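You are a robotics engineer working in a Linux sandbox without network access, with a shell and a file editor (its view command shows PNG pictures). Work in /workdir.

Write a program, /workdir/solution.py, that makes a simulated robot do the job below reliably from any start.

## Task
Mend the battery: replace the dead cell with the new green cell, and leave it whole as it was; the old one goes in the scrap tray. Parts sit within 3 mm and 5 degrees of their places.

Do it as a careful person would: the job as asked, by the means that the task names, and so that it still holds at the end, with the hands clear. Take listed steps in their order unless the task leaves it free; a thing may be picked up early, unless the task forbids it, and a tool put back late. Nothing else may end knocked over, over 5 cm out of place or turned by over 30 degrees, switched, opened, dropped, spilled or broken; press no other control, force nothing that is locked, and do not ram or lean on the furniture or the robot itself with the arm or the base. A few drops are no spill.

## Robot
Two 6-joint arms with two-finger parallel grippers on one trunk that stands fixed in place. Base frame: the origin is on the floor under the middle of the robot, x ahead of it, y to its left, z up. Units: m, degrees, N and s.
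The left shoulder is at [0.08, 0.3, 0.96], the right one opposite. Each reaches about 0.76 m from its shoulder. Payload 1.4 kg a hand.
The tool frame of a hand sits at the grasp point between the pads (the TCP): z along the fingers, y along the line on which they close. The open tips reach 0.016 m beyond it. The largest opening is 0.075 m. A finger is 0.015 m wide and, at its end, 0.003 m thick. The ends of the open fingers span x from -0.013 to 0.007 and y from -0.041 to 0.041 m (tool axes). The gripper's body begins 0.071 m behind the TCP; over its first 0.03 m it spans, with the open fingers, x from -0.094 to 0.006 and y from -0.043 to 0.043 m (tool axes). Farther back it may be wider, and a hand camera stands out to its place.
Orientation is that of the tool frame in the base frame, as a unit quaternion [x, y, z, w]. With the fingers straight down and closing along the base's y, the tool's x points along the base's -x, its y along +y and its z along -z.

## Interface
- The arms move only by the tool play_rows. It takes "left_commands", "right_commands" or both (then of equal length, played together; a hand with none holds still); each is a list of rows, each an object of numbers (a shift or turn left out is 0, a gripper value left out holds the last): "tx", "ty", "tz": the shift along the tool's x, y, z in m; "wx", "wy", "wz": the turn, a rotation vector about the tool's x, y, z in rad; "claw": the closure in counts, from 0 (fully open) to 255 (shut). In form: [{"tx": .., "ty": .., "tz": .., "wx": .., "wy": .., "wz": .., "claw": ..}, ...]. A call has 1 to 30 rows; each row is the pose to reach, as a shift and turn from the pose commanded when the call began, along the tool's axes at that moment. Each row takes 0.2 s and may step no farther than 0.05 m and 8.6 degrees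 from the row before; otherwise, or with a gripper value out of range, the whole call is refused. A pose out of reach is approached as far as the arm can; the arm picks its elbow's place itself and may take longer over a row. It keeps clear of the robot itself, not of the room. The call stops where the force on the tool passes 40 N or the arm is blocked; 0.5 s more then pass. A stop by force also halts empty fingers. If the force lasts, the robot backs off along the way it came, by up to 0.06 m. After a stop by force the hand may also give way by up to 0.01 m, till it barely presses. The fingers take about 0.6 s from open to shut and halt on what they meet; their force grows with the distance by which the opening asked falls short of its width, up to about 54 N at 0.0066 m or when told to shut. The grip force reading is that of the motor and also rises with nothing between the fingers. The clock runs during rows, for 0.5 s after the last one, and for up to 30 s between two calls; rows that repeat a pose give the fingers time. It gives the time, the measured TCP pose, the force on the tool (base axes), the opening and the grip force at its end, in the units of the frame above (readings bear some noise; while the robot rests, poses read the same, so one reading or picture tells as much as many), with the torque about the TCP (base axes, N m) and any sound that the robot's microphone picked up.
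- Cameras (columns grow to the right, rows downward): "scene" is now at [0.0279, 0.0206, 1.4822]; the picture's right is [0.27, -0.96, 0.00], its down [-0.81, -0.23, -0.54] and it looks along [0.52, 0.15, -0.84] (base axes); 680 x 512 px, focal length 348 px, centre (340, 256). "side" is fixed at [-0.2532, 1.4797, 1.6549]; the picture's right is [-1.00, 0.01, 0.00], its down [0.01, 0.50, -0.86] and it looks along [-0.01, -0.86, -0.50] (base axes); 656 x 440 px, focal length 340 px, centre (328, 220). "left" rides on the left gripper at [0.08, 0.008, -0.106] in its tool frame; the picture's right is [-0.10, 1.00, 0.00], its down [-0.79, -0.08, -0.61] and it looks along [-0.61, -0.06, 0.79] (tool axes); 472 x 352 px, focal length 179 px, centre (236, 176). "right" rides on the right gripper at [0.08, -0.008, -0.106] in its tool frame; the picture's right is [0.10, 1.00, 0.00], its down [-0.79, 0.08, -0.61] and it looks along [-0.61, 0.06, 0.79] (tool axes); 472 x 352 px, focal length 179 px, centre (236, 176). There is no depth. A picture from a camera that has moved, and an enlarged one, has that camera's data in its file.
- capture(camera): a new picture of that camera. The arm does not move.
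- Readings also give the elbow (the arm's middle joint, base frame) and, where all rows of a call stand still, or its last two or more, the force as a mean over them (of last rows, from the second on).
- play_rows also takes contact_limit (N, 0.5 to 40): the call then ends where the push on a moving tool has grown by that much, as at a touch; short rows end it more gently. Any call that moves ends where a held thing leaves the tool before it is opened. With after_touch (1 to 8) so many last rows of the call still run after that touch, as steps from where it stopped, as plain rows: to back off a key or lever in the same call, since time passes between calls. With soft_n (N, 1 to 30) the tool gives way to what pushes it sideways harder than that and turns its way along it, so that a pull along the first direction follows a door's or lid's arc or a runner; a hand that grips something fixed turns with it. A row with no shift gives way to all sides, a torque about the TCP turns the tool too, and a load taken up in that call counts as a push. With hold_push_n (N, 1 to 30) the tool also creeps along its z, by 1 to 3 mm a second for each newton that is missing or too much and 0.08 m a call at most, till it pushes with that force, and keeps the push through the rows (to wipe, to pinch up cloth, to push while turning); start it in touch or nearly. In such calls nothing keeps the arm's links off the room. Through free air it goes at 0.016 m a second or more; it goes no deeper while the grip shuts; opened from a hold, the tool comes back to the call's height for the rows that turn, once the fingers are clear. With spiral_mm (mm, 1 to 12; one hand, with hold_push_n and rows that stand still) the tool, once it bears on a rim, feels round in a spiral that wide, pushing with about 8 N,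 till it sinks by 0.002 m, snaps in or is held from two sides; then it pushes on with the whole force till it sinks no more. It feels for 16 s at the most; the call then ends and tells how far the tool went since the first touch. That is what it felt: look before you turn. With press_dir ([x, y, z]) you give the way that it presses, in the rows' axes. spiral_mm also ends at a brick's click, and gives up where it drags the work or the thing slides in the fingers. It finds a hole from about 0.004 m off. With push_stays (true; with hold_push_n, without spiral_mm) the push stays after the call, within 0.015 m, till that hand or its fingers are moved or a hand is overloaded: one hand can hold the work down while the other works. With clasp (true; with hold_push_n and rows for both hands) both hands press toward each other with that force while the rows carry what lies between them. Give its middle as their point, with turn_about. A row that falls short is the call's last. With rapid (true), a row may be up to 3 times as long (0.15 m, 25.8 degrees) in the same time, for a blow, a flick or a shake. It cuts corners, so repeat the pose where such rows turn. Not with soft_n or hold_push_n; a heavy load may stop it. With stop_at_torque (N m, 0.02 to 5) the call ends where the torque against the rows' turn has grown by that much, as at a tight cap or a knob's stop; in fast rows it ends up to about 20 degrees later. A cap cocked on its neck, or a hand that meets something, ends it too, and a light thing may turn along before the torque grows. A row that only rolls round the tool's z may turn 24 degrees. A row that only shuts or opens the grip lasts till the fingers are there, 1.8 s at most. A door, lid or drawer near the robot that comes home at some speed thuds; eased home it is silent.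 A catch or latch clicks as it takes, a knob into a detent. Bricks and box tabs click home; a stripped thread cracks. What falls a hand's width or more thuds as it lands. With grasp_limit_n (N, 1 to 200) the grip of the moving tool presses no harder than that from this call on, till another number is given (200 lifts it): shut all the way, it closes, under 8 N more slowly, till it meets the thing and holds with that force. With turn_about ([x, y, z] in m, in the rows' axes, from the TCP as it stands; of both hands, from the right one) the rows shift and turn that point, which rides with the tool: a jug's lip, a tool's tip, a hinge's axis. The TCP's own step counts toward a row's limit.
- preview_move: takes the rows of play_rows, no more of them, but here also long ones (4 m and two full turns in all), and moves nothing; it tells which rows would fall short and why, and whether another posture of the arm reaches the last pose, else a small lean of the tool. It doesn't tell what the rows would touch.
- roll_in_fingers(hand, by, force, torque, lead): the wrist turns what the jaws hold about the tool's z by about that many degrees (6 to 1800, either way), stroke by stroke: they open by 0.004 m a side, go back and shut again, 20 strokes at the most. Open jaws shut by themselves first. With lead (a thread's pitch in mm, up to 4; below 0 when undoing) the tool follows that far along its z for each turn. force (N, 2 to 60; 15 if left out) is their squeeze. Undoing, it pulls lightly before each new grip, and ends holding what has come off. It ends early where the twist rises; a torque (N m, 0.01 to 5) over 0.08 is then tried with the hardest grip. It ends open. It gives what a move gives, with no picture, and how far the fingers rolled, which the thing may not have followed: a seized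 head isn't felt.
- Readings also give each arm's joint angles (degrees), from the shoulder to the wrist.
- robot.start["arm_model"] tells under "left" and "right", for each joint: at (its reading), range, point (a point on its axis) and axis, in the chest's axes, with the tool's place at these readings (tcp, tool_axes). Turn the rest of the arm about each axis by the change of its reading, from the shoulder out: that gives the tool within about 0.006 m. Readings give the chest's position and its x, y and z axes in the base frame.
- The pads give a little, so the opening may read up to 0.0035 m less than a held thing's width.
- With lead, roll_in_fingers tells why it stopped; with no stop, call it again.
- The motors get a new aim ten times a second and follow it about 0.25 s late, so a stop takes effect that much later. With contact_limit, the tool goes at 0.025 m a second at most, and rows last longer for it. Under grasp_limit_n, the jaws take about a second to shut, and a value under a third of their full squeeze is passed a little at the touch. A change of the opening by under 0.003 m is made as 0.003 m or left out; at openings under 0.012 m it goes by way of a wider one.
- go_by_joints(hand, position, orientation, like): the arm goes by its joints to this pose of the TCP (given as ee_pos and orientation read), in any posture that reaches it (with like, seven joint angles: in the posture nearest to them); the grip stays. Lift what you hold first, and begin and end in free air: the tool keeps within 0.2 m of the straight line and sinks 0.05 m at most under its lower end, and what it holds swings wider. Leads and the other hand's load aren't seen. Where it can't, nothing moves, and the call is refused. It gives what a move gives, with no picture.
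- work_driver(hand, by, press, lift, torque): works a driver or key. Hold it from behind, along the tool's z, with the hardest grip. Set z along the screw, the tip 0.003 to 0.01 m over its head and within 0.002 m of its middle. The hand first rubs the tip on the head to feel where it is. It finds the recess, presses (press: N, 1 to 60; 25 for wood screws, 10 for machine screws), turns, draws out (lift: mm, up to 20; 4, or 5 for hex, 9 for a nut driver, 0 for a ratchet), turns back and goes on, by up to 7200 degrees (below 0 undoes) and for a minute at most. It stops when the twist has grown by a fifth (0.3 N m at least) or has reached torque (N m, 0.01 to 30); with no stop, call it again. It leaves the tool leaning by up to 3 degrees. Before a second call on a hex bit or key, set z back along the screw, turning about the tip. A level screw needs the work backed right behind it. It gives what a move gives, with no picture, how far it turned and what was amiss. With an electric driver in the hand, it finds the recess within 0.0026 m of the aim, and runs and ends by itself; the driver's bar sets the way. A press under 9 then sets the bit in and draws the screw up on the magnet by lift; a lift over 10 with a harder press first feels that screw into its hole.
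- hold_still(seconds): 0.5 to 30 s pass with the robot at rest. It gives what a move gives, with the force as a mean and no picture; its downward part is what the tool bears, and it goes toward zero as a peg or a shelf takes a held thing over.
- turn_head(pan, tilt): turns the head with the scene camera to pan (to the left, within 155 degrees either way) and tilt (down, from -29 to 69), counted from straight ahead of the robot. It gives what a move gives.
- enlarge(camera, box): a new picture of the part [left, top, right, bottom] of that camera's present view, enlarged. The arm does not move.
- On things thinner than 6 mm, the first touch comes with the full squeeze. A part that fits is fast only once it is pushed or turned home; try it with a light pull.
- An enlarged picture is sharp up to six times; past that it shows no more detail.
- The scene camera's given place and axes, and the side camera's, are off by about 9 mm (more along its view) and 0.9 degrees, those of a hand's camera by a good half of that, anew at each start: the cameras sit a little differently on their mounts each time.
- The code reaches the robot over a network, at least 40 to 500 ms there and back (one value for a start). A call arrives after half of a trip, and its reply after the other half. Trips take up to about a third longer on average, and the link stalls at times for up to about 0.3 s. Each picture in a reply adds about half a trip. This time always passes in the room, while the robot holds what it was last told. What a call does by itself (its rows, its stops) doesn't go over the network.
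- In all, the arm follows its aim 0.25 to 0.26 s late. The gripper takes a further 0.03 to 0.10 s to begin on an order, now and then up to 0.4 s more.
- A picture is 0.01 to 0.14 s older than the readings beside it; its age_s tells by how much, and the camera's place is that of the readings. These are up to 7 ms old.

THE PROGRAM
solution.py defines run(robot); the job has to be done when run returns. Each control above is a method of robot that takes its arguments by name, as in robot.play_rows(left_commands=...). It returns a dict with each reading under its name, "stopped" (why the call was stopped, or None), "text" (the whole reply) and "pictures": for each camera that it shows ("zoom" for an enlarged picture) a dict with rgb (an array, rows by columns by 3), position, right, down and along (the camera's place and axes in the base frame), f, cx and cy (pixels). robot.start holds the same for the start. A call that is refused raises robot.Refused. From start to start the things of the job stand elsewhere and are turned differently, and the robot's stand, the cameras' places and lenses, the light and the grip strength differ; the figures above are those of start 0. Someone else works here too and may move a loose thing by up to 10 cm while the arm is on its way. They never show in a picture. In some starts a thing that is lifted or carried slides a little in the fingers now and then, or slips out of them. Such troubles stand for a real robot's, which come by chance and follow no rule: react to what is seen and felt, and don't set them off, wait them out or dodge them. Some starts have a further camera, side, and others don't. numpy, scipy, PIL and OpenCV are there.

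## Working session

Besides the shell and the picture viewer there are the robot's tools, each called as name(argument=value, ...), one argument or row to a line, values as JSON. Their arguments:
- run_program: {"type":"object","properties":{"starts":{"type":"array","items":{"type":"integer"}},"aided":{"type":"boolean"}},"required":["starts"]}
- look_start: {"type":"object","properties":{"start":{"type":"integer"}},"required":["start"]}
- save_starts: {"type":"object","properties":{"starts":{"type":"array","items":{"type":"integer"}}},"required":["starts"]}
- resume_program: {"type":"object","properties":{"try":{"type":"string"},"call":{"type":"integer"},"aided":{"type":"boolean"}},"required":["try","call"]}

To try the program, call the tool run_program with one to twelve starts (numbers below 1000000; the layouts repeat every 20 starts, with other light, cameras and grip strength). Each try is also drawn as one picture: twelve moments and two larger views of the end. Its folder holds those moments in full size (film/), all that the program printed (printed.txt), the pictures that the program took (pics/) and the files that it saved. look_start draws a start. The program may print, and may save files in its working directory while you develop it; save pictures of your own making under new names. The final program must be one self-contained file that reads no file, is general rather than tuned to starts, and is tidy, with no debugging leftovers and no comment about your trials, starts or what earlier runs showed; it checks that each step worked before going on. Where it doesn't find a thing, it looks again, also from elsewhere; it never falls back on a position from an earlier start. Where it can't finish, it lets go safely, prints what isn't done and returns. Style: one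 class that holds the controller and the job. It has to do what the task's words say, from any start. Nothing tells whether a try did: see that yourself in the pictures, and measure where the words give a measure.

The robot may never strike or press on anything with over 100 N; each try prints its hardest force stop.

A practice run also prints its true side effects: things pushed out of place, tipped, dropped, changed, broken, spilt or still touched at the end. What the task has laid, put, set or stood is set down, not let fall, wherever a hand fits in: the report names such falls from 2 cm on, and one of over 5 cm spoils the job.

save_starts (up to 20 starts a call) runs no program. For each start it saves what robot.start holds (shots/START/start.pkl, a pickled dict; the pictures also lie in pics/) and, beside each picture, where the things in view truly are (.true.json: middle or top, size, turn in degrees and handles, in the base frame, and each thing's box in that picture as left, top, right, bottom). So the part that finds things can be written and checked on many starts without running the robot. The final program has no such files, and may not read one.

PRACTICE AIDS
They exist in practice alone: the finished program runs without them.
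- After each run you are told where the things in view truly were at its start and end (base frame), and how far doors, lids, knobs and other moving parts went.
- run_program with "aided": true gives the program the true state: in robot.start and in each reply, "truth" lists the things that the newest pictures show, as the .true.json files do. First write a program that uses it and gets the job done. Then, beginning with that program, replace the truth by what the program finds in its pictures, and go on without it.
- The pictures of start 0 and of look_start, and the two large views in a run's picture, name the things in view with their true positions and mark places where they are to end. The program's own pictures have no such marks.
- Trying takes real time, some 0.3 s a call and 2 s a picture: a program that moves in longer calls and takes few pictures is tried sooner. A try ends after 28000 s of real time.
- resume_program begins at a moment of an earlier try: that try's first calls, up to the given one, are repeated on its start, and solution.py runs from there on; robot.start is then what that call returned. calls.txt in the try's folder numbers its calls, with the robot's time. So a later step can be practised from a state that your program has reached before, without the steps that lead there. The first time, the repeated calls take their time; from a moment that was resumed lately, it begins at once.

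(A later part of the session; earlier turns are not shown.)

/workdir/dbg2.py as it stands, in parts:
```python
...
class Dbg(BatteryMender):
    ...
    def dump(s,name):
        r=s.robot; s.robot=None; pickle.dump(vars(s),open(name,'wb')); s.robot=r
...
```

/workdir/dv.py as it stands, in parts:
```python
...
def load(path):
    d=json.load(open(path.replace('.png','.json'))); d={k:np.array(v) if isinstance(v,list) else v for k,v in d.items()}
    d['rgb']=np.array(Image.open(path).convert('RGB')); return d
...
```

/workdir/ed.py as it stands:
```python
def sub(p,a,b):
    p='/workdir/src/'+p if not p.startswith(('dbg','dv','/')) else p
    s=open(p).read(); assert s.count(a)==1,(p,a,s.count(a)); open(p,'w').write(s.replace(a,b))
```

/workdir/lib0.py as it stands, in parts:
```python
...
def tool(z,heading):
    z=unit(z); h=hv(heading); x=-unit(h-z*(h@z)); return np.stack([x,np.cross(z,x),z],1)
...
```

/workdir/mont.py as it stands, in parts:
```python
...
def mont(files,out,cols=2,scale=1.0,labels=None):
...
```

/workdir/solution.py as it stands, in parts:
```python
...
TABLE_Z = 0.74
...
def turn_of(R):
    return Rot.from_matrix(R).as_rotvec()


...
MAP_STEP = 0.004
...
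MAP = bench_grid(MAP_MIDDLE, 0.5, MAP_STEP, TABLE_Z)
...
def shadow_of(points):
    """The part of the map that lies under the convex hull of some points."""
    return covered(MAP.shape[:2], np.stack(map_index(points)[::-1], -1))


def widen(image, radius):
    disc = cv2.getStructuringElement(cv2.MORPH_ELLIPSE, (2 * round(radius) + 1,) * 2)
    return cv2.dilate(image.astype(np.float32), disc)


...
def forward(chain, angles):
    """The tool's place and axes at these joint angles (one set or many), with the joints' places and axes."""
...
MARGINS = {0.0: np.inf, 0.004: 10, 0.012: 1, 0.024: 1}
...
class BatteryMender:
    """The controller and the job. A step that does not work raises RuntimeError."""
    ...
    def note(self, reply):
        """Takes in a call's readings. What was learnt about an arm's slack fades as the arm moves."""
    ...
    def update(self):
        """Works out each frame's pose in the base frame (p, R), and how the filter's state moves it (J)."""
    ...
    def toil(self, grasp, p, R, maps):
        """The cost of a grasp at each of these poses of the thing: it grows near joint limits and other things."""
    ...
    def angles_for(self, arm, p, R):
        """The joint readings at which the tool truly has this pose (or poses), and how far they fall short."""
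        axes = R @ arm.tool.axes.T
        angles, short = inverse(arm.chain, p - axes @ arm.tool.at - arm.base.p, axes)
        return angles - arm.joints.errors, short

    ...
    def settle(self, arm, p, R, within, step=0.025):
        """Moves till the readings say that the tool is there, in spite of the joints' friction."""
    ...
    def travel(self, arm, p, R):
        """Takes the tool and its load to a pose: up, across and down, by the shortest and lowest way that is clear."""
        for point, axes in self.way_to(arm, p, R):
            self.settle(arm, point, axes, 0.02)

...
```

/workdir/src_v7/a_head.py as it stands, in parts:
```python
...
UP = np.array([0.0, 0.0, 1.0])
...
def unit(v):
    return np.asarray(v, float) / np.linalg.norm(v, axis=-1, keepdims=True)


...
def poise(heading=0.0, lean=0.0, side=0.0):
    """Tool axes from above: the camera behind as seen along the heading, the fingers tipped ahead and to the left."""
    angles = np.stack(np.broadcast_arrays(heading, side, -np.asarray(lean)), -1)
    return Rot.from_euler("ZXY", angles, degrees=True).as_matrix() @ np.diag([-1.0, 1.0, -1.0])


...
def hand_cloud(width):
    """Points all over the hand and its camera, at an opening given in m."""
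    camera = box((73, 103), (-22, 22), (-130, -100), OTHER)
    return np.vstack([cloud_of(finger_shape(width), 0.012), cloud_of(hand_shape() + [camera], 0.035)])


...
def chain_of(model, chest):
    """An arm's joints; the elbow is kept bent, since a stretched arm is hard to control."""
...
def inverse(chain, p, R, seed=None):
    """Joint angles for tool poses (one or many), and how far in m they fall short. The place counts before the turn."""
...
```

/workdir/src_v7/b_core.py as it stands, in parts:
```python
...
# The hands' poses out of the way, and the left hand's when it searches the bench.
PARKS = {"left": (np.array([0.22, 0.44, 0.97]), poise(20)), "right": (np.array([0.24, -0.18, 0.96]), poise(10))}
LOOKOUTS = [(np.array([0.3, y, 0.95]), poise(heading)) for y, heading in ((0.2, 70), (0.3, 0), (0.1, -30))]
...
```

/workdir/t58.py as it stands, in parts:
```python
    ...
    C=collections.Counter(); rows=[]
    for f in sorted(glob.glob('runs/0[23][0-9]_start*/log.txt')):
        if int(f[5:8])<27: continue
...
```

```bash
cd /workdir; head -c 2500 runs/053_start136/printed.txt | tail -c 1800; ls shots | head -50 | tr '\n' ' '; python3 - <<'EOF'
import pickle,numpy as np
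for i in range(20):
    s=pickle.load(open(f'shots/{i}/start.pkl','rb'))
    print(i,s['left_ee_pos'],s['right_ee_pos'],s['right_joint angles'],list(s['pictures']))
EOF
ls shots/0 shots/0/pics; cat mont.py
```

```text
t_elbow: [0.0668, -0.2959, 1.2241]
left joints allow a turn about the tool's z of: [0.0, -100.0]
chest position: [-0.0001, 0.0, 0.9599]
chest axes: [[1.0, 0.0, 0.0], [0.0, 1.0, 0.0], [0.0, 0.0, 1.0]]
head pan, tilt: [8.0, 58.9]
0.01 left hand would fall short: row 1 (row 1: the arm would meet the other arm; short by 0.01 m and 0.0 degrees; no clear posture reaches the last pose from here; it does with the tool turned by [-11.0, 7.0, -8.0] degrees about the base axes)
0.03 left hand would fall short: row 1 (row 1: the arm would meet the other arm; short by 0.03 m and 0.0 degrees; no clear posture reaches the last pose from here; it does with the tool turned by [-11.0, 7.0, -8.0] degrees about the base axes)
0.06 left hand would fall short: row 1 (row 1: the arm would meet the other arm; short by 0.06 m and 0.0 degrees; no clear posture reaches the last pose from here; it does with the tool turned by [-11.0, 7.0, -8.0] degrees about the base axes)
t: 251.4
left_ee_pos: [0.355, -0.0822, 0.7987]
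left_orientation: [0.282, 0.918, -0.084, 0.264]
left_force: [0.0, -1.0, -1.7]
left_moment: [-0.02, -0.03, 0.02]
left_width: 0.0169
left_grasp_force: 52.2
left_joint angles: [54.4, 38.9, 0.0, 98.3, 12.2, 100.4, 17.3]
left_elbow: [0.1681, 0.149, 1.165]
left hand out of reach, approached as far as the arm can: row 1 (row 1: the arm would meet the other arm; short by 0.03 m and 0.0 degrees)
right_ee_pos: [0.252, -0.1726, 0.9585]
right_orientation: [-0.076, 0.997, 0.013, 0.022]
right_force: [0.7, 0.7, 1.3]
right_moment: [0.02, 0.01, 0.0]
right_width: 0.0
right_grasp_force: 40.1
right_joint angles: [29.5, -2.6, 0.0, 111.7, 68.0, 89.7, 20.8]
right_elbow: [0.0668, -0.2959, 1.2241]
left joints allow a turn about the tool's z of: [0.0, -100.0]
chest position: [-0.0001, 0.0, 0.9599]
chest axes0 1 10 11 12 13 14 15 16 17 18 19 2 3 4 5 6 7 8 9 0 [0.2883, 0.3065, 0.9569] [0.2724, -0.0131, 0.9577] [48.1, 25.0, 0.0, 79.1, 75.7, 89.7, 47.7] ['scene', 'right', 'left', 'side']
1 [0.2989, 0.2577, 0.9567] [0.2697, -0.0488, 0.9571] [44.9, 18.7, 0.0, 87.9, 73.2, 90.3, 44.6] ['scene', 'right', 'left', 'side']
2 [0.2834, 0.2771, 1.0295] [0.2732, -0.0214, 0.957] [47.5, 23.9, 0.0, 80.8, 75.2, 90.3, 47.1] ['scene', 'right', 'left', 'side']
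3 [0.3591, 0.1662, 0.957] [0.2594, -0.0878, 1.0178] [41.1, 11.5, 0.0, 83.2, 85.0, 90.1, 40.9] ['scene', 'right', 'left', 'side']
4 [0.3051, 0.3, 0.9904] [0.2722, 0.0268, 0.9575] [51.8, 32.5, 0.0, 67.8, 79.3, 89.7, 51.6] ['scene', 'right', 'left', 'side']
5 [0.3243, 0.3365, 1.014] [0.272, 0.0202, 0.9849] [51.2, 32.0, 0.0, 62.4, 85.3, 89.6, 50.9] ['scene', 'right', 'left', 'side']
6 [0.372, 0.2883, 0.957] [0.2725, -0.0293, 0.9572] [46.6, 22.2, 0.0, 83.0, 74.5, 90.2, 46.3] ['scene', 'right', 'left', 'side']
7 [0.375, 0.2718, 0.9574] [0.2691, -0.0452, 0.9571] [45.3, 19.6, 0.0, 86.8, 73.9, 90.3, 45.1] ['scene', 'right', 'left', 'side']
8 [0.2794, 0.2788, 0.9567] [0.2742, -0.0094, 0.9572] [48.5, 25.9, 0.0, 77.8, 76.0, 90.2, 48.2] ['scene', 'right', 'left', 'side']
9 [0.2894, 0.3325, 1.0294] [0.2729, -0.0131, 0.9575] [48.1, 25.0, 0.0, 79.1, 75.6, 89.7, 47.8] ['scene', 'right', 'left', 'side']
10 [0.3123, 0.3281, 1.0119] [0.2709, -0.0327, 0.9574] [46.2, 21.4, 0.0, 84.2, 74.1, 89.6, 46.0] ['scene', 'right', 'left', 'side']
11 [0.305, 0.2504, 1.0073] [0.2732, -0.0033, 0.9573] [48.9, 26.8, 0.0, 76.4, 76.4, 89.6, 48.7] ['scene', 'right', 'left', 'side']
12 [0.332, 0.2162, 0.977] [0.321, -0.0964, 0.9572] [33.8, 20.7, 0.0, 85.1, 73.9, 90.3, 33.6] ['scene', 'right', 'left', 'side']
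13 [0.2915, 0.2676, 1.0026] [0.2718, -0.0261, 0.9573] [46.8, 22.7, 0.0, 82.5, 74.6, 89.7, 46.6] ['scene', 'right', 'left', 'side']
14 [0.2452, 0.3546, 0.957] [0.273, 0.0293, 0.9573] [52.2, 33.3, 0.0, 66.5, 79.9, 90.3, 51.9] ['scene', 'right', 'left', 'side']
15 [0.2789, 0.2806, 1.0173] [0.2732, -0.0028, 0.9574] [49.0, 26.9, 0.0, 76.3, 76.5, 89.7, 48.8] ['scene', 'right', 'left', 'side']
16 [0.3107, 0.2444, 0.9569] [0.2669, -0.0558, 0.9996] [44.1, 17.3, 0.0, 80.1, 82.4, 89.6, 43.7] ['scene', 'right', 'left', 'side']
17 [0.2533, 0.3041, 0.9569] [0.2726, 0.0118, 0.9579] [50.4, 29.6, 0.0, 72.2, 77.8, 89.6, 50.1] ['scene', 'right', 'left', 'side']
18 [0.3236, 0.2268, 0.9974] [0.2684, -0.0543, 0.9572] [44.3, 17.5, 0.0, 89.5, 72.7, 90.1, 44.0] ['scene', 'right', 'left', 'side']
19 [0.3462, 0.3886, 0.957] [0.2729, -0.0049, 0.9574] [48.8, 26.5, 0.0, 76.9, 76.3, 89.7, 48.6] ['scene', 'right', 'left', 'side']
shots/0:
pics
start.pkl

shots/0/pics:
000_left.json
000_left.png
000_left.true.json
000_right.json
000_right.png
000_right.true.json
000_scene.json
000_scene.png
000_scene.true.json
000_side.json
000_side.png
000_side.true.json
import sys
from PIL import Image, ImageDraw
def mont(files,out,cols=2,scale=1.0,labels=None):
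    ims=[Image.open(f).convert('RGB') if isinstance(f,str) else f for f in files]
    ims=[i.resize((int(i.width*scale),int(i.height*scale)),Image.LANCZOS) for i in ims]
    w=max(i.width for i in ims);h=max(i.height for i in ims)
    rows=(len(ims)+cols-1)//cols
    M=Image.new('RGB',(w*cols,h*rows))
    for k,i in enumerate(ims):
        M.paste(i,((k%cols)*w,(k//cols)*h))
        ImageDraw.Draw(M).text(((k%cols)*w+3,(k//cols)*h+3),labels[k] if labels else (files[k][-34:] if isinstance(files[k],str) else str(k)),fill=(255,255,0))
    M.save(out)
if __name__=='__main__':
    mont(sys.argv[4:],sys.argv[1],int(sys.argv[2]),float(sys.argv[3]))
```

```bash
cd /workdir; python3 mont.py m1.png 5 0.45 $(for i in $(seq 0 19); do echo shots/$i/pics/000_scene.png; done); python3 mont.py m2.png 5 0.47 $(for i in $(seq 0 19); do echo shots/$i/pics/000_side.png; done); grep -l "meet the" runs/*/printed.txt | head
```

```text
runs/053_start136/printed.txt
```

View /workdir/m1.png

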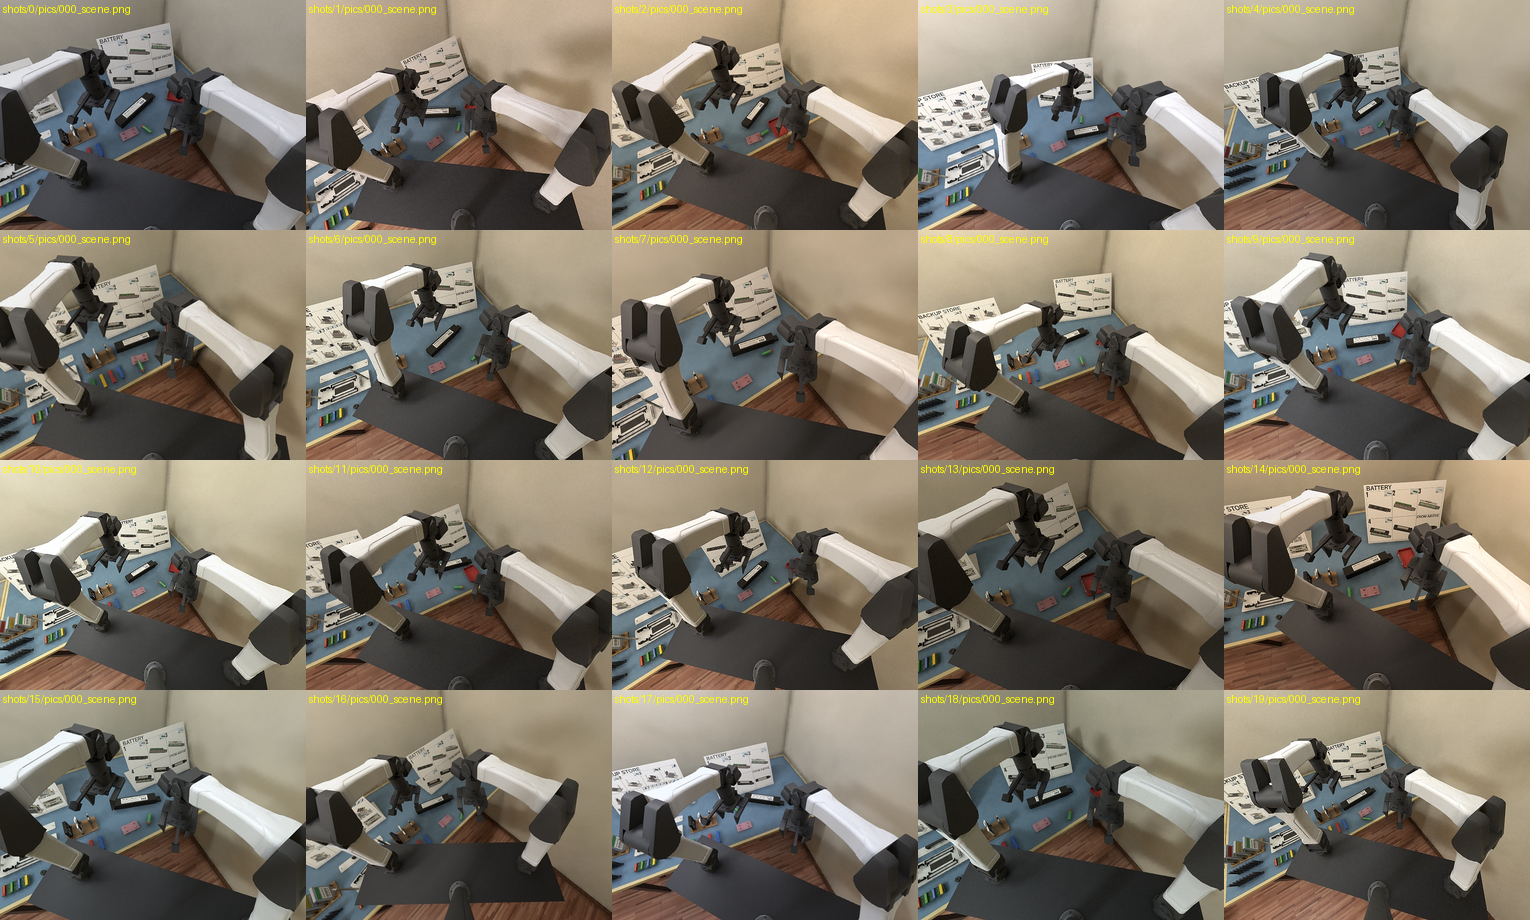

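View /workdir/m2.png

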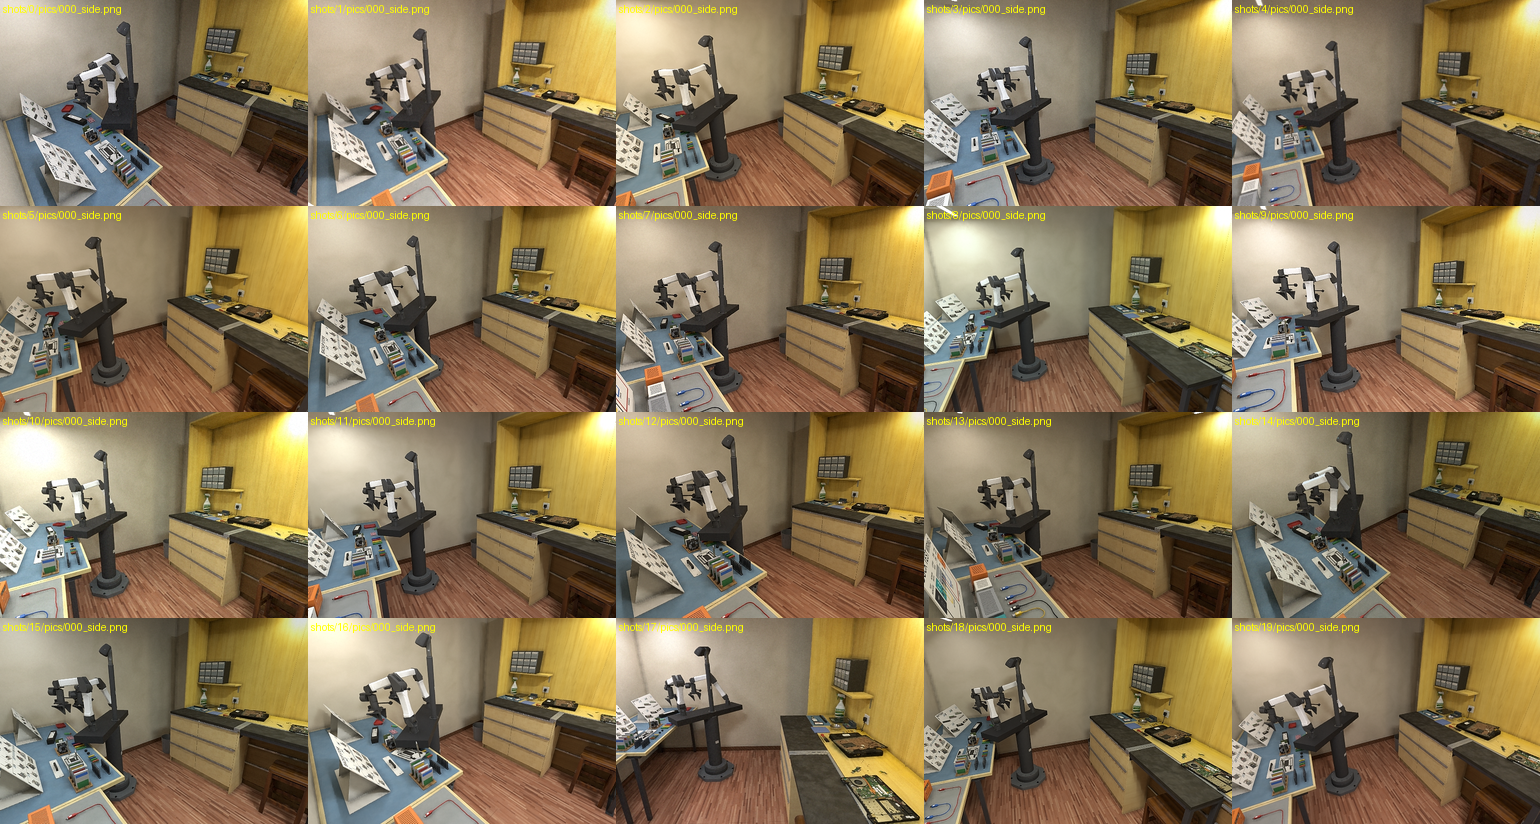

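```bash
cd /workdir; cat > wall.py <<'EOF'
import pickle,numpy as np,cv2
from PIL import Image,ImageDraw
from mont import mont
exec(open('src/a_head.py').read()); exec(open('src/b_core.py').read())
ims=[]
for i in range(20):
    s=pickle.load(open(f'shots/{i}/start.pkl','rb')); pic=s['pictures']['scene']
    xs=np.arange(0.9,-0.3,-0.004); ys=np.arange(0.3,-0.9,-0.004)
    X,Y=np.meshgrid(xs,ys,indexing='ij'); P=np.stack([X,Y,0*X],-1)-pic['position']
    u=pic['cx']+pic['f']*(P@pic['right'])/(P@pic['along']); v=pic['cy']+pic['f']*(P@pic['down'])/(P@pic['along'])
    im=Image.fromarray(cv2.remap(np.ascontiguousarray(pic['rgb']),u.astype('f4'),v.astype('f4'),cv2.INTER_LINEAR)); d=ImageDraw.Draw(im)
    px=lambda p:((0.3-p[1])/0.004,(0.9-p[0])/0.004)
    d.polygon([px(p) for p in ((-.07,.43),(.168,.43),(.168,-.43),(-.07,-.43))],outline=(255,255,0))
    ch=chain_of(s['arm_model']['right'],np.array(s['chest position']))
    for (p,R),col in (((np.array([.24,-.18,.96]),poise(10)),(0,255,0)),((np.array([.22,-.28,.96]),poise(0)),(255,0,255))):
        a,sh=inverse(ch,p,R)
        if i==0: print(np.degrees(a),sh,np.degrees(ch.limits))
        wrist = p + R @ (-0.044, 0, -0.166); across = unit(np.cross(UP, wrist - ch.points[0])); out = unit(np.cross(R[..., 2], across))
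        motor = np.array(list(product((0.04, 0.086), (-0.03, 0, 0.03), (-0.03, 0.03))))
        pts=np.vstack([p+hand_cloud(0.075)@R.T,wrist+motor@np.stack([out, across, np.cross(out, across)])])
        h=ConvexHull(pts[:,:2]); d.polygon([px(q) for q in pts[h.vertices]],outline=col)
    ims.append(im)
mont(ims,'m1.png',5,1.0)
EOF
python3 wall.py
```

```text
[ 29.77286779  -3.03215574 112.1221028   70.90344508  89.99875937
  19.77016542] 2.2374832743992325e-08 [[-148.  -88.   28.  -88.    2. -118.]
 [ 173.  118.  175.   88.  178.  118.]]
[  5.62415951 -14.6820138  121.89340921  72.78122999  89.99931792
   5.62146962] 5.990062780932052e-07 [[-148.  -88.   28.  -88.    2. -118.]
 [ 173.  118.  175.   88.  178.  118.]]
```

View /workdir/m1.png

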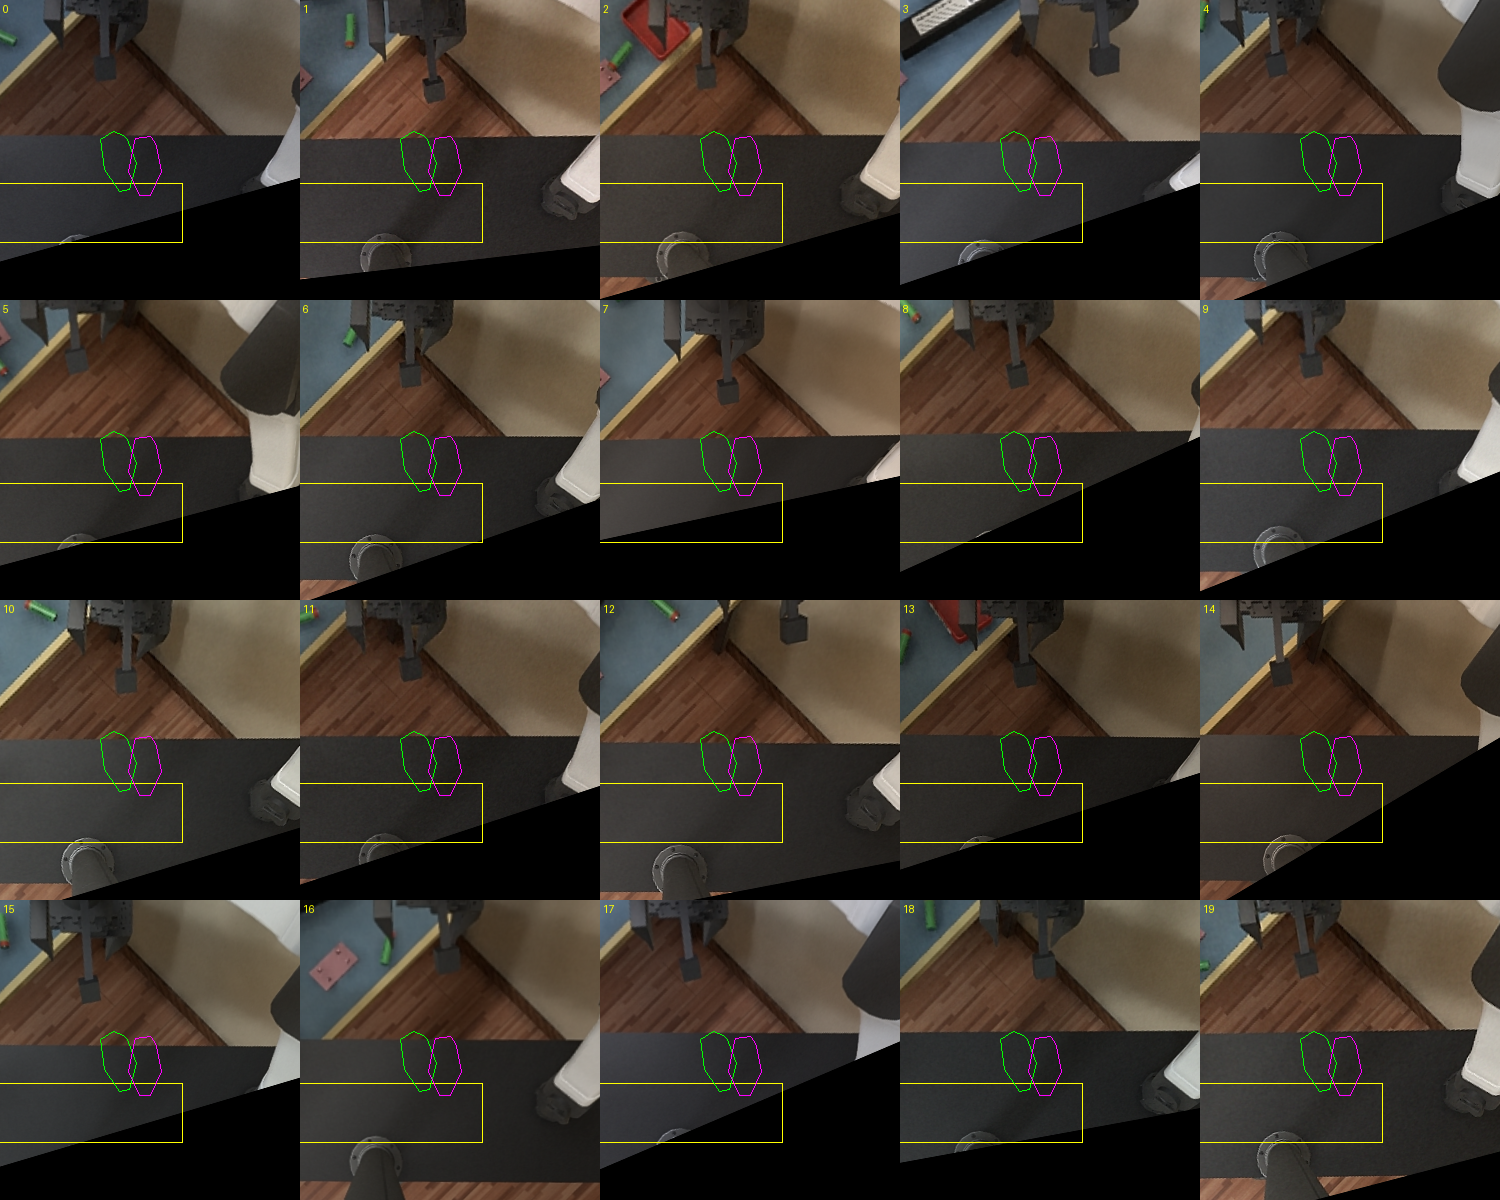

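```bash
cd /workdir; tail -2 runs/052_start136/calls.txt; cat > x5.py <<'EOF'
def run(robot):
    import pickle
    st=pickle.load(open('/workdir/runs/052_start136/state_end.pkl','rb'))
    x=BatteryMender.__new__(BatteryMender); vars(x).update(st); x.robot=robot; x.note(robot.start)
    arm=x.left
    x.travel(arm,np.array([0.42,0.1,0.9]),poise(-30,10))
    for park in ((np.array([0.24,-0.18,0.96]),poise(10)),(np.array([0.21,-0.26,0.96]),poise(10))):
        x.settle(x.right,*park,0.01)
        print('park',park[0],x.reading['right_joint angles'],x.reading['right_force'])
        for xy in ((0.25,0.05),(0.31,-0.02),(0.36,-0.07),(0.42,-0.13),(0.47,-0.18),(0.42,-0.05)):
            out=[];n=0
            for h,lean in product(range(-180,180,30),(-14,10,35)):
                R=poise(h,lean); rows=[]
                for z in (0.77,0.83,0.89):
                    a,short=x.angles_for(arm,np.r_[xy,z],R)
                    if short>0.001: break
                    if z==0.77 and np.degrees(np.minimum(a-arm.chain.limits[0],arm.chain.limits[1]-a)).min()<8: break
                    p1,R1=forward(arm.chain,a)[:2]
                    rows.append(dict(zip(("tx","ty","tz","wx","wy","wz"),np.r_[(p1-arm.p)@arm.R,turn_of(arm.R.T@R1)].tolist())))
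                if not rows: continue
                n+=1
                t=robot.preview_move(left_commands=rows)['text']
                if 'other arm' in t: out.append((h,lean,t.split('short: ')[1].split(' (')[0]))
            print(xy,n,out)
EOF
cat src/*.py x5.py > solution.py
```

```text
222 302.6 s play_rows
223 306.7 s play_rows
```

resume_program(
  try="052_start136",
  call=223,
)

```text
start 136: the program ran to its end; ended at 347 s after 167 calls; force stops 0; side effects: none; picture: runs/054_start136/film.png
truly, at the start (base frame, m): battery shell middle [0.466, 0.164, 0.755], turned -64.0 degrees; green cell middle [0.369, -0.021, 0.749], turned -12.0 degrees; black battery cover middle [0.459, 0.178, 0.766], turned -64.0 degrees; scrap tray top [0.569, -0.116, 0.744], turned -77.0 degrees; red controller card middle [0.294, 0.29, 0.786], turned -45.0 degrees; white dust filter middle [0.253, 0.331, 0.79], turned -45.0 degrees; cradle middle [0.334, 0.087, 0.747], turned -45.0 degrees; blue bumper middle [0.212, 0.192, 0.747], turned -45.0 degrees; fan rack middle [0.253, 0.331, 0.75], turned -45.0 degrees; red bumper middle [0.18, 0.225, 0.747], turned -45.0 degrees; case fan middle [0.215, 0.369, 0.781], turned -45.0 degrees; yellow bumper middle [0.147, 0.257, 0.747], turned -45.0 degrees; scrap tray middle [0.569, -0.116, 0.752], turned -77.0 degrees; drive store base middle [0.076, 0.458, 0.822], turned -27.0 degrees; leaflet middle [0.77, 0.134, 0.873], turned -42.0 degrees
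truly, at the end (base frame, m): battery shell middle [0.46, 0.177, 0.755], turned -62.0 degrees; green cell middle [0.416, 0.25, 0.757], turned -62.0 degrees; green cell middle [0.367, -0.067, 0.749], turned -31.0 degrees; green cell middle [0.481, 0.126, 0.757], turned -62.0 degrees; white clamp strip middle [0.409, 0.129, 0.746], turned -60.0 degrees; black battery cover middle [0.493, 0.384, 0.758], turned -76.0 degrees; dead cell middle [0.568, -0.12, 0.753], turned -48.0 degrees; scrap tray top [0.569, -0.116, 0.744], turned -77.0 degrees; cradle middle [0.334, 0.087, 0.747], turned -45.0 degrees; red controller card middle [0.294, 0.29, 0.786], turned -45.0 degrees; blue bumper middle [0.212, 0.192, 0.747], turned -45.0 degrees; scrap tray middle [0.569, -0.116, 0.752], turned -77.0 degrees; white dust filter middle [0.253, 0.331, 0.79], turned -45.0 degrees; red bumper middle [0.18, 0.225, 0.747], turned -45.0 degrees; fan rack middle [0.253, 0.331, 0.75], turned -45.0 degrees; leaflet middle [0.77, 0.134, 0.873], turned -42.0 degrees
park [ 0.24 -0.18  0.96] [29.7, -2.6, 0.0, 111.8, 67.9, 89.7, 21.2] [0.0, 0.8, 0.9]
(0.25, 0.05) 22 [(-90, -14, 'row 3'), (-60, -14, 'row 3')]
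(0.31, -0.02) 22 [(-150, -14, 'row 2, 3'), (-150, 10, 'row 2, 3'), (-120, -14, 'row 1, 2, 3'), (-120, 10, 'row 2, 3'), (-90, -14, 'row 1, 2, 3'), (-90, 10, 'row 2, 3'), (-60, -14, 'row 1, 2'), (-60, 10, 'row 3'), (-30, 10, 'row 3'), (0, 10, 'row 3')]
(0.36, -0.07) 18 [(-150, -14, 'row 1, 2, 3'), (-150, 10, 'row 1, 2, 3'), (-120, -14, 'row 1, 2'), (-120, 10, 'row 1, 2, 3'), (-90, 10, 'row 1, 2, 3'), (-60, 10, 'row 2, 3'), (-30, 10, 'row 2, 3'), (-30, 35, 'row 2, 3'), (0, 10, 'row 3'), (0, 35, 'row 1, 2, 3'), (30, 10, 'row 3'), (30, 35, 'row 1, 2, 3'), (60, 10, 'row 3')]
(0.42, -0.13) 4 [(-30, 35, 'row 2, 3'), (0, 35, 'row 1, 2, 3')]
(0.47, -0.18) 0 []
(0.42, -0.05) 16 [(-150, -14, 'row 1, 2, 3'), (30, 35, 'row 2, 3')]
park [ 0.21 -0.26  0.96] [14.7, -15.4, 0.0, 123.0, 69.9, 90.3, 7.1] [-0.6, -0.7, 0.2]
(0.25, 0.05) 22 []
(0.31, -0.02) 22 []
(0.36, -0.07) 18 [(-150, -14, 'row 3'), (-120, -14, 'row 2')]
(0.42, -0.13) 4 []
(0.47, -0.18) 0 []
(0.42, -0.05) 16 []
```

```bash
cd /workdir; grep -H "Trouble" runs/0[2-5]*/printed.txt | sed 's/runs\///; s/\/printed.txt:Trouble://' | grep -v -E "slipped|not where" | sort | uniq -c | cut -c1-170; grep -H "LEG" runs/0[2-5]*/log.txt | grep -v 052_start136 | sed 's/runs\///; s/\/log.txt//' | tail -30
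```

```text
      1 020_start17 the left arm was stopped: stopped in row 3 (right hand): the force on the tool passed its limit at 40 N (the readings are from after the stop); the co
      6 020_start17 there is no room to move the new cell
      8 021_start10 the left arm does not reach that far
      6 021_start14 there is no room to move the new cell
      8 021_start18 the left arm does not reach that far
      8 021_start4 no hand can take the clamp strip where it has to go
      4 022_start11 the cover does not go home
      1 022_start8 the cover does not sit in its place
      7 025_start31 there is no room to move the battery
      7 026_start44 the clamp strip does not sit in its place
      6 026_start54 the new cell cannot be found
      1 027_start45 the left arm was stopped: stopped in row 6 (left hand): the force on the tool passed its limit at 40 N (the readings are from after the stop); the com
      7 029_start60 there is no room to move the battery
      6 030_start60 the cover cannot be found
      7 030_start65 no hand can take the clamp strip where it has to go
      6 030_start68 there is no room to move the dead cell
      1 030_start69 the left arm was stopped: stopped in row 1 (left hand): the force on the tool passed its limit at 42 N (the readings are from after the stop); the com
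      1 030_start69 the left arm was stopped: stopped in row 1 (left hand): the force on the tool passed its limit at 53 N (the readings are from after the stop); the com
      4 030_start69 the left arm was stopped: stopped in row 3 (left hand): the force on the tool passed its limit at 40 N (the readings are from after the stop); the com
      1 030_start69 the left arm was stopped: stopped in row 3 (left hand): the force on the tool passed its limit at 46 N (the readings are from after the stop); the com
      7 030_start70 there is no room to move the clamp strip
      1 032_start85 the left arm was stopped: stopped in row 2 (left hand): the force on the tool passed its limit at 42 N (the readings are from after the stop); the com
      2 032_start85 the left arm was stopped: stopped in row 2 (left hand): the force on the tool passed its limit at 43 N (the readings are from after the stop); the com
      1 032_start85 the left arm was stopped: stopped in row 2 (left hand): the force on the tool passed its limit at 44 N (the readings are from after the stop); the com
      1 032_start85 the left arm was stopped: stopped in row 3 (left hand): the force on the tool passed its limit at 44 N (the readings are from after the stop); the com
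      1 032_start85 the left arm was stopped: stopped in row 3 (left hand): the force on the tool passed its limit at 45 N (the readings are from after the stop); the com
      1 032_start85 the left arm was stopped: stopped in row 5 (left hand): the force on the tool passed its limit at 43 N (the readings are from after the stop); the com
      1 032_start85 the left arm was stopped: stopped in row 6 (left hand): the force on the tool passed its limit at 44 N (the readings are from after the stop); the com
      1 032_start90 the clamp strip did not come off
      1 033_start110 the left arm was stopped: stopped in row 12 (left hand): the force on the tool passed its limit at 49 N (the readings are from after the stop); the c
      6 033_start97 there is no room to move the dead cell
      1 035_start123 the right arm was stopped: stopped in row 2 (right hand): the force on the tool passed its limit at 40 N (the readings are from after the stop); the 
      2 035_start130 the left arm was stopped: stopped in row 1 (left hand): the force on the tool passed its limit at 40 N (the readings are from after the stop); the co
      7 052_start136 the left hand does not get to its place
034_start108:[217 300.8]    LEG 2 1 [446.3 341.9 818.4]
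034_start114:[248 331.3]    LEG 2 1 [478.4 326.8 818.3]
034_start116:[92 121.8]    LEG 1 50 [493.3 329.3 841.4]
034_start116:[213 263.4]    LEG 1 59 [425.1 184.9 809.8]
052_start139:[251 277.8]    LEG 2 1 [430.5 342.  818.4]
052_start140:[206 266.1]    LEG 1 74 [429.4 270.  805.8]
```

```bash
cd /workdir; python3 - <<'EOF'
from ed import sub
sub('b_core.py','''PARKS = {"left": (np.array([0.22, 0.44, 0.97]), poise(20)), "right": (np.array([0.24, -0.18, 0.96]), poise(10))}''','''PARKS = {"left": (np.array([0.22, 0.44, 0.97]), poise(20)), "right": (np.array([0.22, -0.26, 0.96]), poise(10))}''')
EOF
cat > x5.py <<'EOF'
def run(robot):
    import pickle
    st=pickle.load(open('/workdir/runs/052_start136/state_end.pkl','rb'))
    x=BatteryMender.__new__(BatteryMender); vars(x).update(st); x.robot=robot; x.note(robot.start)
    arm=x.right
    x.park(x.right); print(x.right.tool.p, x.reading['right_joint angles'])
    x.travel(arm,np.array([0.36,0.0,0.9]),poise(40,10))
    for xy in ((0.22,0.1),(0.22,0.2),(0.28,0.15),(0.28,0.25),(0.35,0.2),(0.35,0.27),(0.42,0.2)):
        out=[];n=0
        for h,lean in product(range(-180,180,30),(-14,10,35)):
            R=poise(h,lean); rows=[]
            for z in (0.77,0.83,0.89):
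                a,short=x.angles_for(arm,np.r_[xy,z],R)
                if short>0.001: break
                if z==0.77 and np.degrees(np.minimum(a-arm.chain.limits[0],arm.chain.limits[1]-a)).min()<8: break
                p1,R1=forward(arm.chain,a)[:2]
                rows.append(dict(zip(("tx","ty","tz","wx","wy","wz"),np.r_[(p1-arm.p)@arm.R,turn_of(arm.R.T@R1)].tolist())))
            if not rows: continue
            n+=1
            t=robot.preview_move(right_commands=rows)['text']
            if 'would meet' in t: out.append((h,lean,t.split('short: ')[1].split(' (')[0],t.split('would meet ')[1].split(';')[0]))
        print(xy,n,out)
EOF
cat src/*.py x5.py > solution.py
```

```text
(no output)
```

resume_program(
  try="052_start136",
  call=223,
)

```text
start 136: the program ran to its end; ended at 323 s after 54 calls; force stops 0; side effects: none; picture: runs/055_start136/film.png
truly, at the start (base frame, m): battery shell middle [0.466, 0.164, 0.755], turned -64.0 degrees; green cell middle [0.369, -0.021, 0.749], turned -12.0 degrees; black battery cover middle [0.459, 0.178, 0.766], turned -64.0 degrees; scrap tray top [0.569, -0.116, 0.744], turned -77.0 degrees; red controller card middle [0.294, 0.29, 0.786], turned -45.0 degrees; white dust filter middle [0.253, 0.331, 0.79], turned -45.0 degrees; cradle middle [0.334, 0.087, 0.747], turned -45.0 degrees; blue bumper middle [0.212, 0.192, 0.747], turned -45.0 degrees; fan rack middle [0.253, 0.331, 0.75], turned -45.0 degrees; red bumper middle [0.18, 0.225, 0.747], turned -45.0 degrees; case fan middle [0.215, 0.369, 0.781], turned -45.0 degrees; yellow bumper middle [0.147, 0.257, 0.747], turned -45.0 degrees; scrap tray middle [0.569, -0.116, 0.752], turned -77.0 degrees; drive store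 base middle [0.076, 0.458, 0.822], turned -27.0 degrees; leaflet middle [0.77, 0.134, 0.873], turned -42.0 degrees
truly, at the end (base frame, m): battery shell middle [0.46, 0.177, 0.755], turned -62.0 degrees; green cell middle [0.416, 0.25, 0.757], turned -62.0 degrees; green cell middle [0.367, -0.067, 0.749], turned -31.0 degrees; green cell middle [0.481, 0.126, 0.757], turned -62.0 degrees; white clamp strip middle [0.409, 0.129, 0.746], turned -60.0 degrees; black battery cover middle [0.493, 0.384, 0.758], turned -76.0 degrees; dead cell middle [0.568, -0.12, 0.753], turned -48.0 degrees; scrap tray top [0.569, -0.116, 0.744], turned -77.0 degrees; cradle middle [0.334, 0.087, 0.747], turned -45.0 degrees; case fan middle [0.215, 0.369, 0.781], turned -45.0 degrees; white dust filter middle [0.253, 0.331, 0.79], turned -45.0 degrees; red controller card middle [0.294, 0.29, 0.786], turned -45.0 degrees; fan rack middle [0.253, 0.331, 0.75], turned -45.0 degrees; drive store base middle [0.076, 0.458, 0.822], turned -27.0 degrees; top bar middle [0.144, 0.568, 0.753], turned -45.0 degrees; scrap tray middle [0.569, -0.116, 0.752], turned -77.0 degrees
[ 0.2212926  -0.25968791  0.95840426] [13.8, -13.2, 0.0, 121.3, 69.0, 90.2, 5.9]
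(0.22, 0.1) 20 [(-180, -14, 'row 1, 2, 3', "the robot's body"), (-180, 10, 'row 1, 2', "the robot's body"), (-30, 10, 'row 1', "the robot's body"), (0, 10, 'row 1', "the robot's body"), (0, 35, 'row 1, 2', "the robot's body"), (30, 10, 'row 1', "the robot's body"), (30, 35, 'row 1, 2', "the robot's body"), (60, 35, 'row 1, 2, 3', "the robot's body"), (120, -14, 'row 1, 2', "the robot's body"), (120, 10, 'row 1', "the robot's body"), (150, -14, 'row 1, 2, 3', "the robot's body"), (150, 10, 'row 1, 2', "the robot's body")]
(0.22, 0.2) 8 [(-180, -14, 'row 1, 2, 3', "the robot's body"), (0, 35, 'row 1, 2, 3', "the robot's body"), (30, 35, 'row 1, 2', "the robot's body"), (60, 35, 'row 1, 2, 3', "the robot's body")]
(0.28, 0.15) 17 [(-30, 35, 'row 1, 2', "the robot's body"), (0, 35, 'row 1, 2', "the robot's body"), (30, 35, 'row 1, 2, 3', "the robot's body")]
(0.28, 0.25) 3 [(30, 35, 'row 1, 2', "the robot's body")]
(0.35, 0.2) 3 []
(0.35, 0.27) 0 []
(0.42, 0.2) 1 []
```

```bash
cd /workdir; cat > x5.py <<'EOF'
def run(robot):
    import pickle
    st=pickle.load(open('/workdir/runs/052_start136/state_end.pkl','rb'))
    x=BatteryMender.__new__(BatteryMender); vars(x).update(st); x.robot=robot; x.note(robot.start)
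    x.park(x.right)
    h=np.zeros(MAP.shape[:2])
    for solid in x.trunk.solids:
        h=np.maximum(h,shadow_of(solid.corners)*(solid.corners[:,2].max()-TABLE_Z))
    maps=[widen(np.where(h>0,h,-0.004),m/MAP_STEP) for m in MARGINS]
    res=[]
    for arm,at,R0,ys in ((x.left,(0.42,0.1,0.9),poise(-30,10),(0.1,0.22,0.34)),(x.right,(0.36,0.0,0.9),poise(40,10),(0.0,0.12))):
        x.travel(arm,np.array(at),R0)
        for xy in product((0.22,0.26,0.30,0.34),ys):
            for hd,lean in product(range(-180,180,30),(-14,0,20,35)):
                R=poise(hd,lean); rows=[]
                g=SimpleNamespace(arm=arm,at=np.zeros(3),axes=np.eye(3),opening=0.032)
                c=x.toil(g,np.array([[*xy,0.76]]),R[None],maps)[0]
                if c>9: continue
                for z in (0.76,0.82):
                    a,short=x.angles_for(arm,np.r_[xy,z],R)
                    p1,R1=forward(arm.chain,a)[:2]
                    rows.append(dict(zip(("tx","ty","tz","wx","wy","wz"),np.r_[(p1-arm.p)@arm.R,turn_of(arm.R.T@R1)].tolist())))
                t=robot.preview_move(**{arm.hand+'_commands':rows})['text']
                res.append((arm.hand,xy,hd,lean,c,t))
        x.park(arm)
    pickle.dump(res,open('res.pkl','wb'))
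    print(len(res),sum('short' in r[-1] for r in res))
EOF
cat src/*.py x5.py > solution.py
```

```text
(no output)
```

resume_program(
  try="052_start136",
  call=223,
)

```text
start 136: the program ran to its end; ended at 399 s after 376 calls; force stops 0; side effects: none; picture: runs/056_start136/film.png
truly, at the start (base frame, m): battery shell middle [0.466, 0.164, 0.755], turned -64.0 degrees; green cell middle [0.369, -0.021, 0.749], turned -12.0 degrees; black battery cover middle [0.459, 0.178, 0.766], turned -64.0 degrees; scrap tray top [0.569, -0.116, 0.744], turned -77.0 degrees; red controller card middle [0.294, 0.29, 0.786], turned -45.0 degrees; white dust filter middle [0.253, 0.331, 0.79], turned -45.0 degrees; cradle middle [0.334, 0.087, 0.747], turned -45.0 degrees; blue bumper middle [0.212, 0.192, 0.747], turned -45.0 degrees; fan rack middle [0.253, 0.331, 0.75], turned -45.0 degrees; red bumper middle [0.18, 0.225, 0.747], turned -45.0 degrees; case fan middle [0.215, 0.369, 0.781], turned -45.0 degrees; yellow bumper middle [0.147, 0.257, 0.747], turned -45.0 degrees; scrap tray middle [0.569, -0.116, 0.752], turned -77.0 degrees; drive store base middle [0.076, 0.458, 0.822], turned -27.0 degrees; leaflet middle [0.77, 0.134, 0.873], turned -42.0 degrees
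truly, at the end (base frame, m): battery shell middle [0.46, 0.177, 0.755], turned -62.0 degrees; green cell middle [0.416, 0.25, 0.757], turned -62.0 degrees; green cell middle [0.367, -0.067, 0.749], turned -31.0 degrees; green cell middle [0.481, 0.126, 0.757], turned -62.0 degrees; white clamp strip middle [0.409, 0.129, 0.746], turned -60.0 degrees; black battery cover middle [0.493, 0.384, 0.758], turned -76.0 degrees; dead cell middle [0.568, -0.12, 0.753], turned -48.0 degrees; scrap tray top [0.569, -0.116, 0.744], turned -77.0 degrees; case fan middle [0.215, 0.369, 0.781], turned -45.0 degrees; white dust filter middle [0.253, 0.331, 0.79], turned -45.0 degrees; red controller card middle [0.294, 0.29, 0.786], turned -45.0 degrees; fan rack middle [0.253, 0.331, 0.75], turned -45.0 degrees; drive store base middle [0.076, 0.458, 0.822], turned -27.0 degrees; top bar middle [0.144, 0.568, 0.753], turned -45.0 degrees; leaflet middle [0.281, 0.705, 0.873], turned -45.0 degrees; red bumper middle [0.18, 0.225, 0.747], turned -45.0 degrees
371 0
```

```bash
cd /workdir; python3 - <<'EOF'
import pickle,re
res=pickle.load(open('runs/056_start136/res.pkl','rb'))
for r in res:
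    if 'would meet' in r[-1]:
        print(r[0],r[1],r[2],r[3],round(r[4],1),re.findall(r'row (\d): the arm would meet ([^;]*); short by ([\d.]+)',r[-1]))
print(sum('would meet' not in r[-1] and 'short' in r[-1] for r in res))
EOF
```

```text
0
```

```bash
cd /workdir; cat simall.sh; bash simall.sh - '[0]' >/dev/null 2>&1; cut -c1-200 sim.txt | tail -45
```

```text
export OMP_NUM_THREADS=1 OPENBLAS_NUM_THREADS=1
(python3 sim.py "$1" "$2" 0 1 2 3 4 5 6 7 8 9 > a.txt 2>&1 &  python3 sim.py "$1" "$2" 10 11 12 13 14 15 16 17 18 19 > b.txt 2>&1; wait); cat a.txt b.txt > sim.txt
0 0 OK 17s way 1s battery:l>0.48,0.25,-84 cover:l~>0.57,0.26,-75 clamp:l~>0.40,0.32,-75 dead:l>0.65,0.06,-44 battery:l>0.48,0.25,-24   
1 0 OK 22s way 1s cover:l~>0.38,0.35,-90 clamp:l~>0.57,0.19,-75 dead:l>0.59,-0.01,-34   
2 0 OK 18s way 1s battery:l>0.49,0.19,-76 cover:l~>0.37,0.32,-90 clamp:l~>0.56,0.16,-75 dead:l>0.41,0.04,44 battery:l>0.47,0.20,-16   
3 0 OK 20s way 1s cover:l~>0.43,0.27,-60 clamp:l~>0.57,0.19,-60 dead:r>0.59,-0.12,165   
4 0 OK 17s way 2s new:l>0.56,0.16,0 battery:l>0.45,0.29,-86 cover:l~>0.56,0.34,-75 clamp:l~>0.48,0.51,0 dead:l>0.51,0.03,-72 battery:l>0.50,0.29,-26 CLASH ['l::hand@[218. 456. 954.] -11 n4'] 
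5 0 OK 10s way 1s battery:l>0.51,0.08,-72 cover:l~>0.54,0.24,-45 battery:l>0.51,0.09,-72 clamp:l~>0.38,0.29,45 dead:l>0.66,0.06,-15 battery:l>0.49,0.23,-52   
6 0 OK 21s way 1s battery:l>0.42,0.25,-71 cover:l~>0.53,0.26,-75 clamp:l~>0.35,0.23,-75 dead:l>0.56,-0.07,-30 battery:l>0.44,0.27,-21   
7 0 OK 18s way 1s battery:l>0.41,0.20,-86 cover:l~>0.56,0.15,-60 clamp:l~>0.37,0.45,-45 dead:l>0.60,-0.11,-30 battery:l>0.52,0.19,-56   
8 0 OK 13s way 1s battery:l>0.55,0.21,-99 cover:l~>0.56,0.43,-30 clamp:l~>0.46,0.32,-75 dead:l>0.64,0.07,-49 battery:l>0.57,0.31,-39   
9 0 OK 15s way 1s battery:l>0.42,0.30,-78 cover:l~>0.51,0.31,-75 clamp:l~>0.35,0.13,-45 dead:l>0.63,0.10,-11 battery:l>0.45,0.27,-58 CLASH ['l::hand@[209. 453. 954.] -11 n4'] 
10 0 OK 16s way 2s battery:l>0.54,0.23,-95 cover:l~>0.45,0.37,-90 clamp:l~>0.53,0.50,-75 dead:l>0.64,0.03,-18 battery:l>0.51,0.27,-35 CLASH ['ELB left None [529. 487. 810.]>[515. 480. 871.] [40. 34.]'
11 0 OK 12s way 2s new:l>0.33,0.39,-30 battery:l>0.44,0.26,-83 cover:l~>0.59,0.29,-45 clamp:l~>0.57,0.23,-45 dead:l>0.56,0.10,16 battery:l>0.58,0.27,-53 CLASH ['r::hand@[ 322. -289. 1022.] -18 n1', 'r
12 0 OK 14s way 1s battery:l>0.41,0.24,-69 cover:l~>0.56,0.13,-60 clamp:l~>0.30,0.11,-45 dead:l>0.59,-0.11,-45 battery:l>0.45,0.18,-29   
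13 0 OK 16s way 1s battery:l>0.54,0.14,-81 cover:l~>0.40,0.32,-75 clamp:l~>0.32,0.31,-75 dead:l>0.43,0.05,35 battery:l>0.53,0.17,-31   
14 0 OK 20s way 1s new:l>0.43,0.45,-120 battery:l>0.37,0.31,-73 cover:l~>0.46,0.59,-60 clamp:l~>0.48,0.32,-90 dead:l>0.55,0.16,47 battery:l>0.39,0.33,-33   
15 0 OK 17s way 1s battery:l>0.51,0.15,-80 cover:l~>0.49,0.45,-75 clamp:l~>0.40,0.32,-75 dead:l>0.62,-0.06,-29 battery:l>0.49,0.27,-60   
16 0 OK 24s way 2s new:l>0.33,0.19,0 battery:l>0.44,0.15,-74 cover:l~>0.54,0.15,-75 clamp:l~>0.56,0.39,-75 dead:l>0.58,-0.10,-47 battery:l>0.46,0.19,-64   
17 0 OK 11s way 2s battery:l>0.55,0.21,-96 cover:l~>0.46,0.27,-105 clamp:l~>0.33,0.42,45 dead:l>0.64,-0.00,-15 battery:l>0.57,0.27,-76 CLASH ['ELB right None [375. -94. 970.]>[529.  72. 914.] [83. 76.
18 0 OK 17s way 1s battery:l>0.48,0.19,-75 cover:l~>0.57,0.21,-75 clamp:l~>0.46,0.47,-75 dead:l>0.61,-0.07,-45 battery:l>0.50,0.23,-55   
19 0 OK 12s way 1s battery:l>0.48,0.23,-79 cover:l~>0.57,0.23,-75 clamp:l~>0.45,0.45,-45 dead:l>0.65,0.00,-16 battery:l>0.45,0.27,-39   
```

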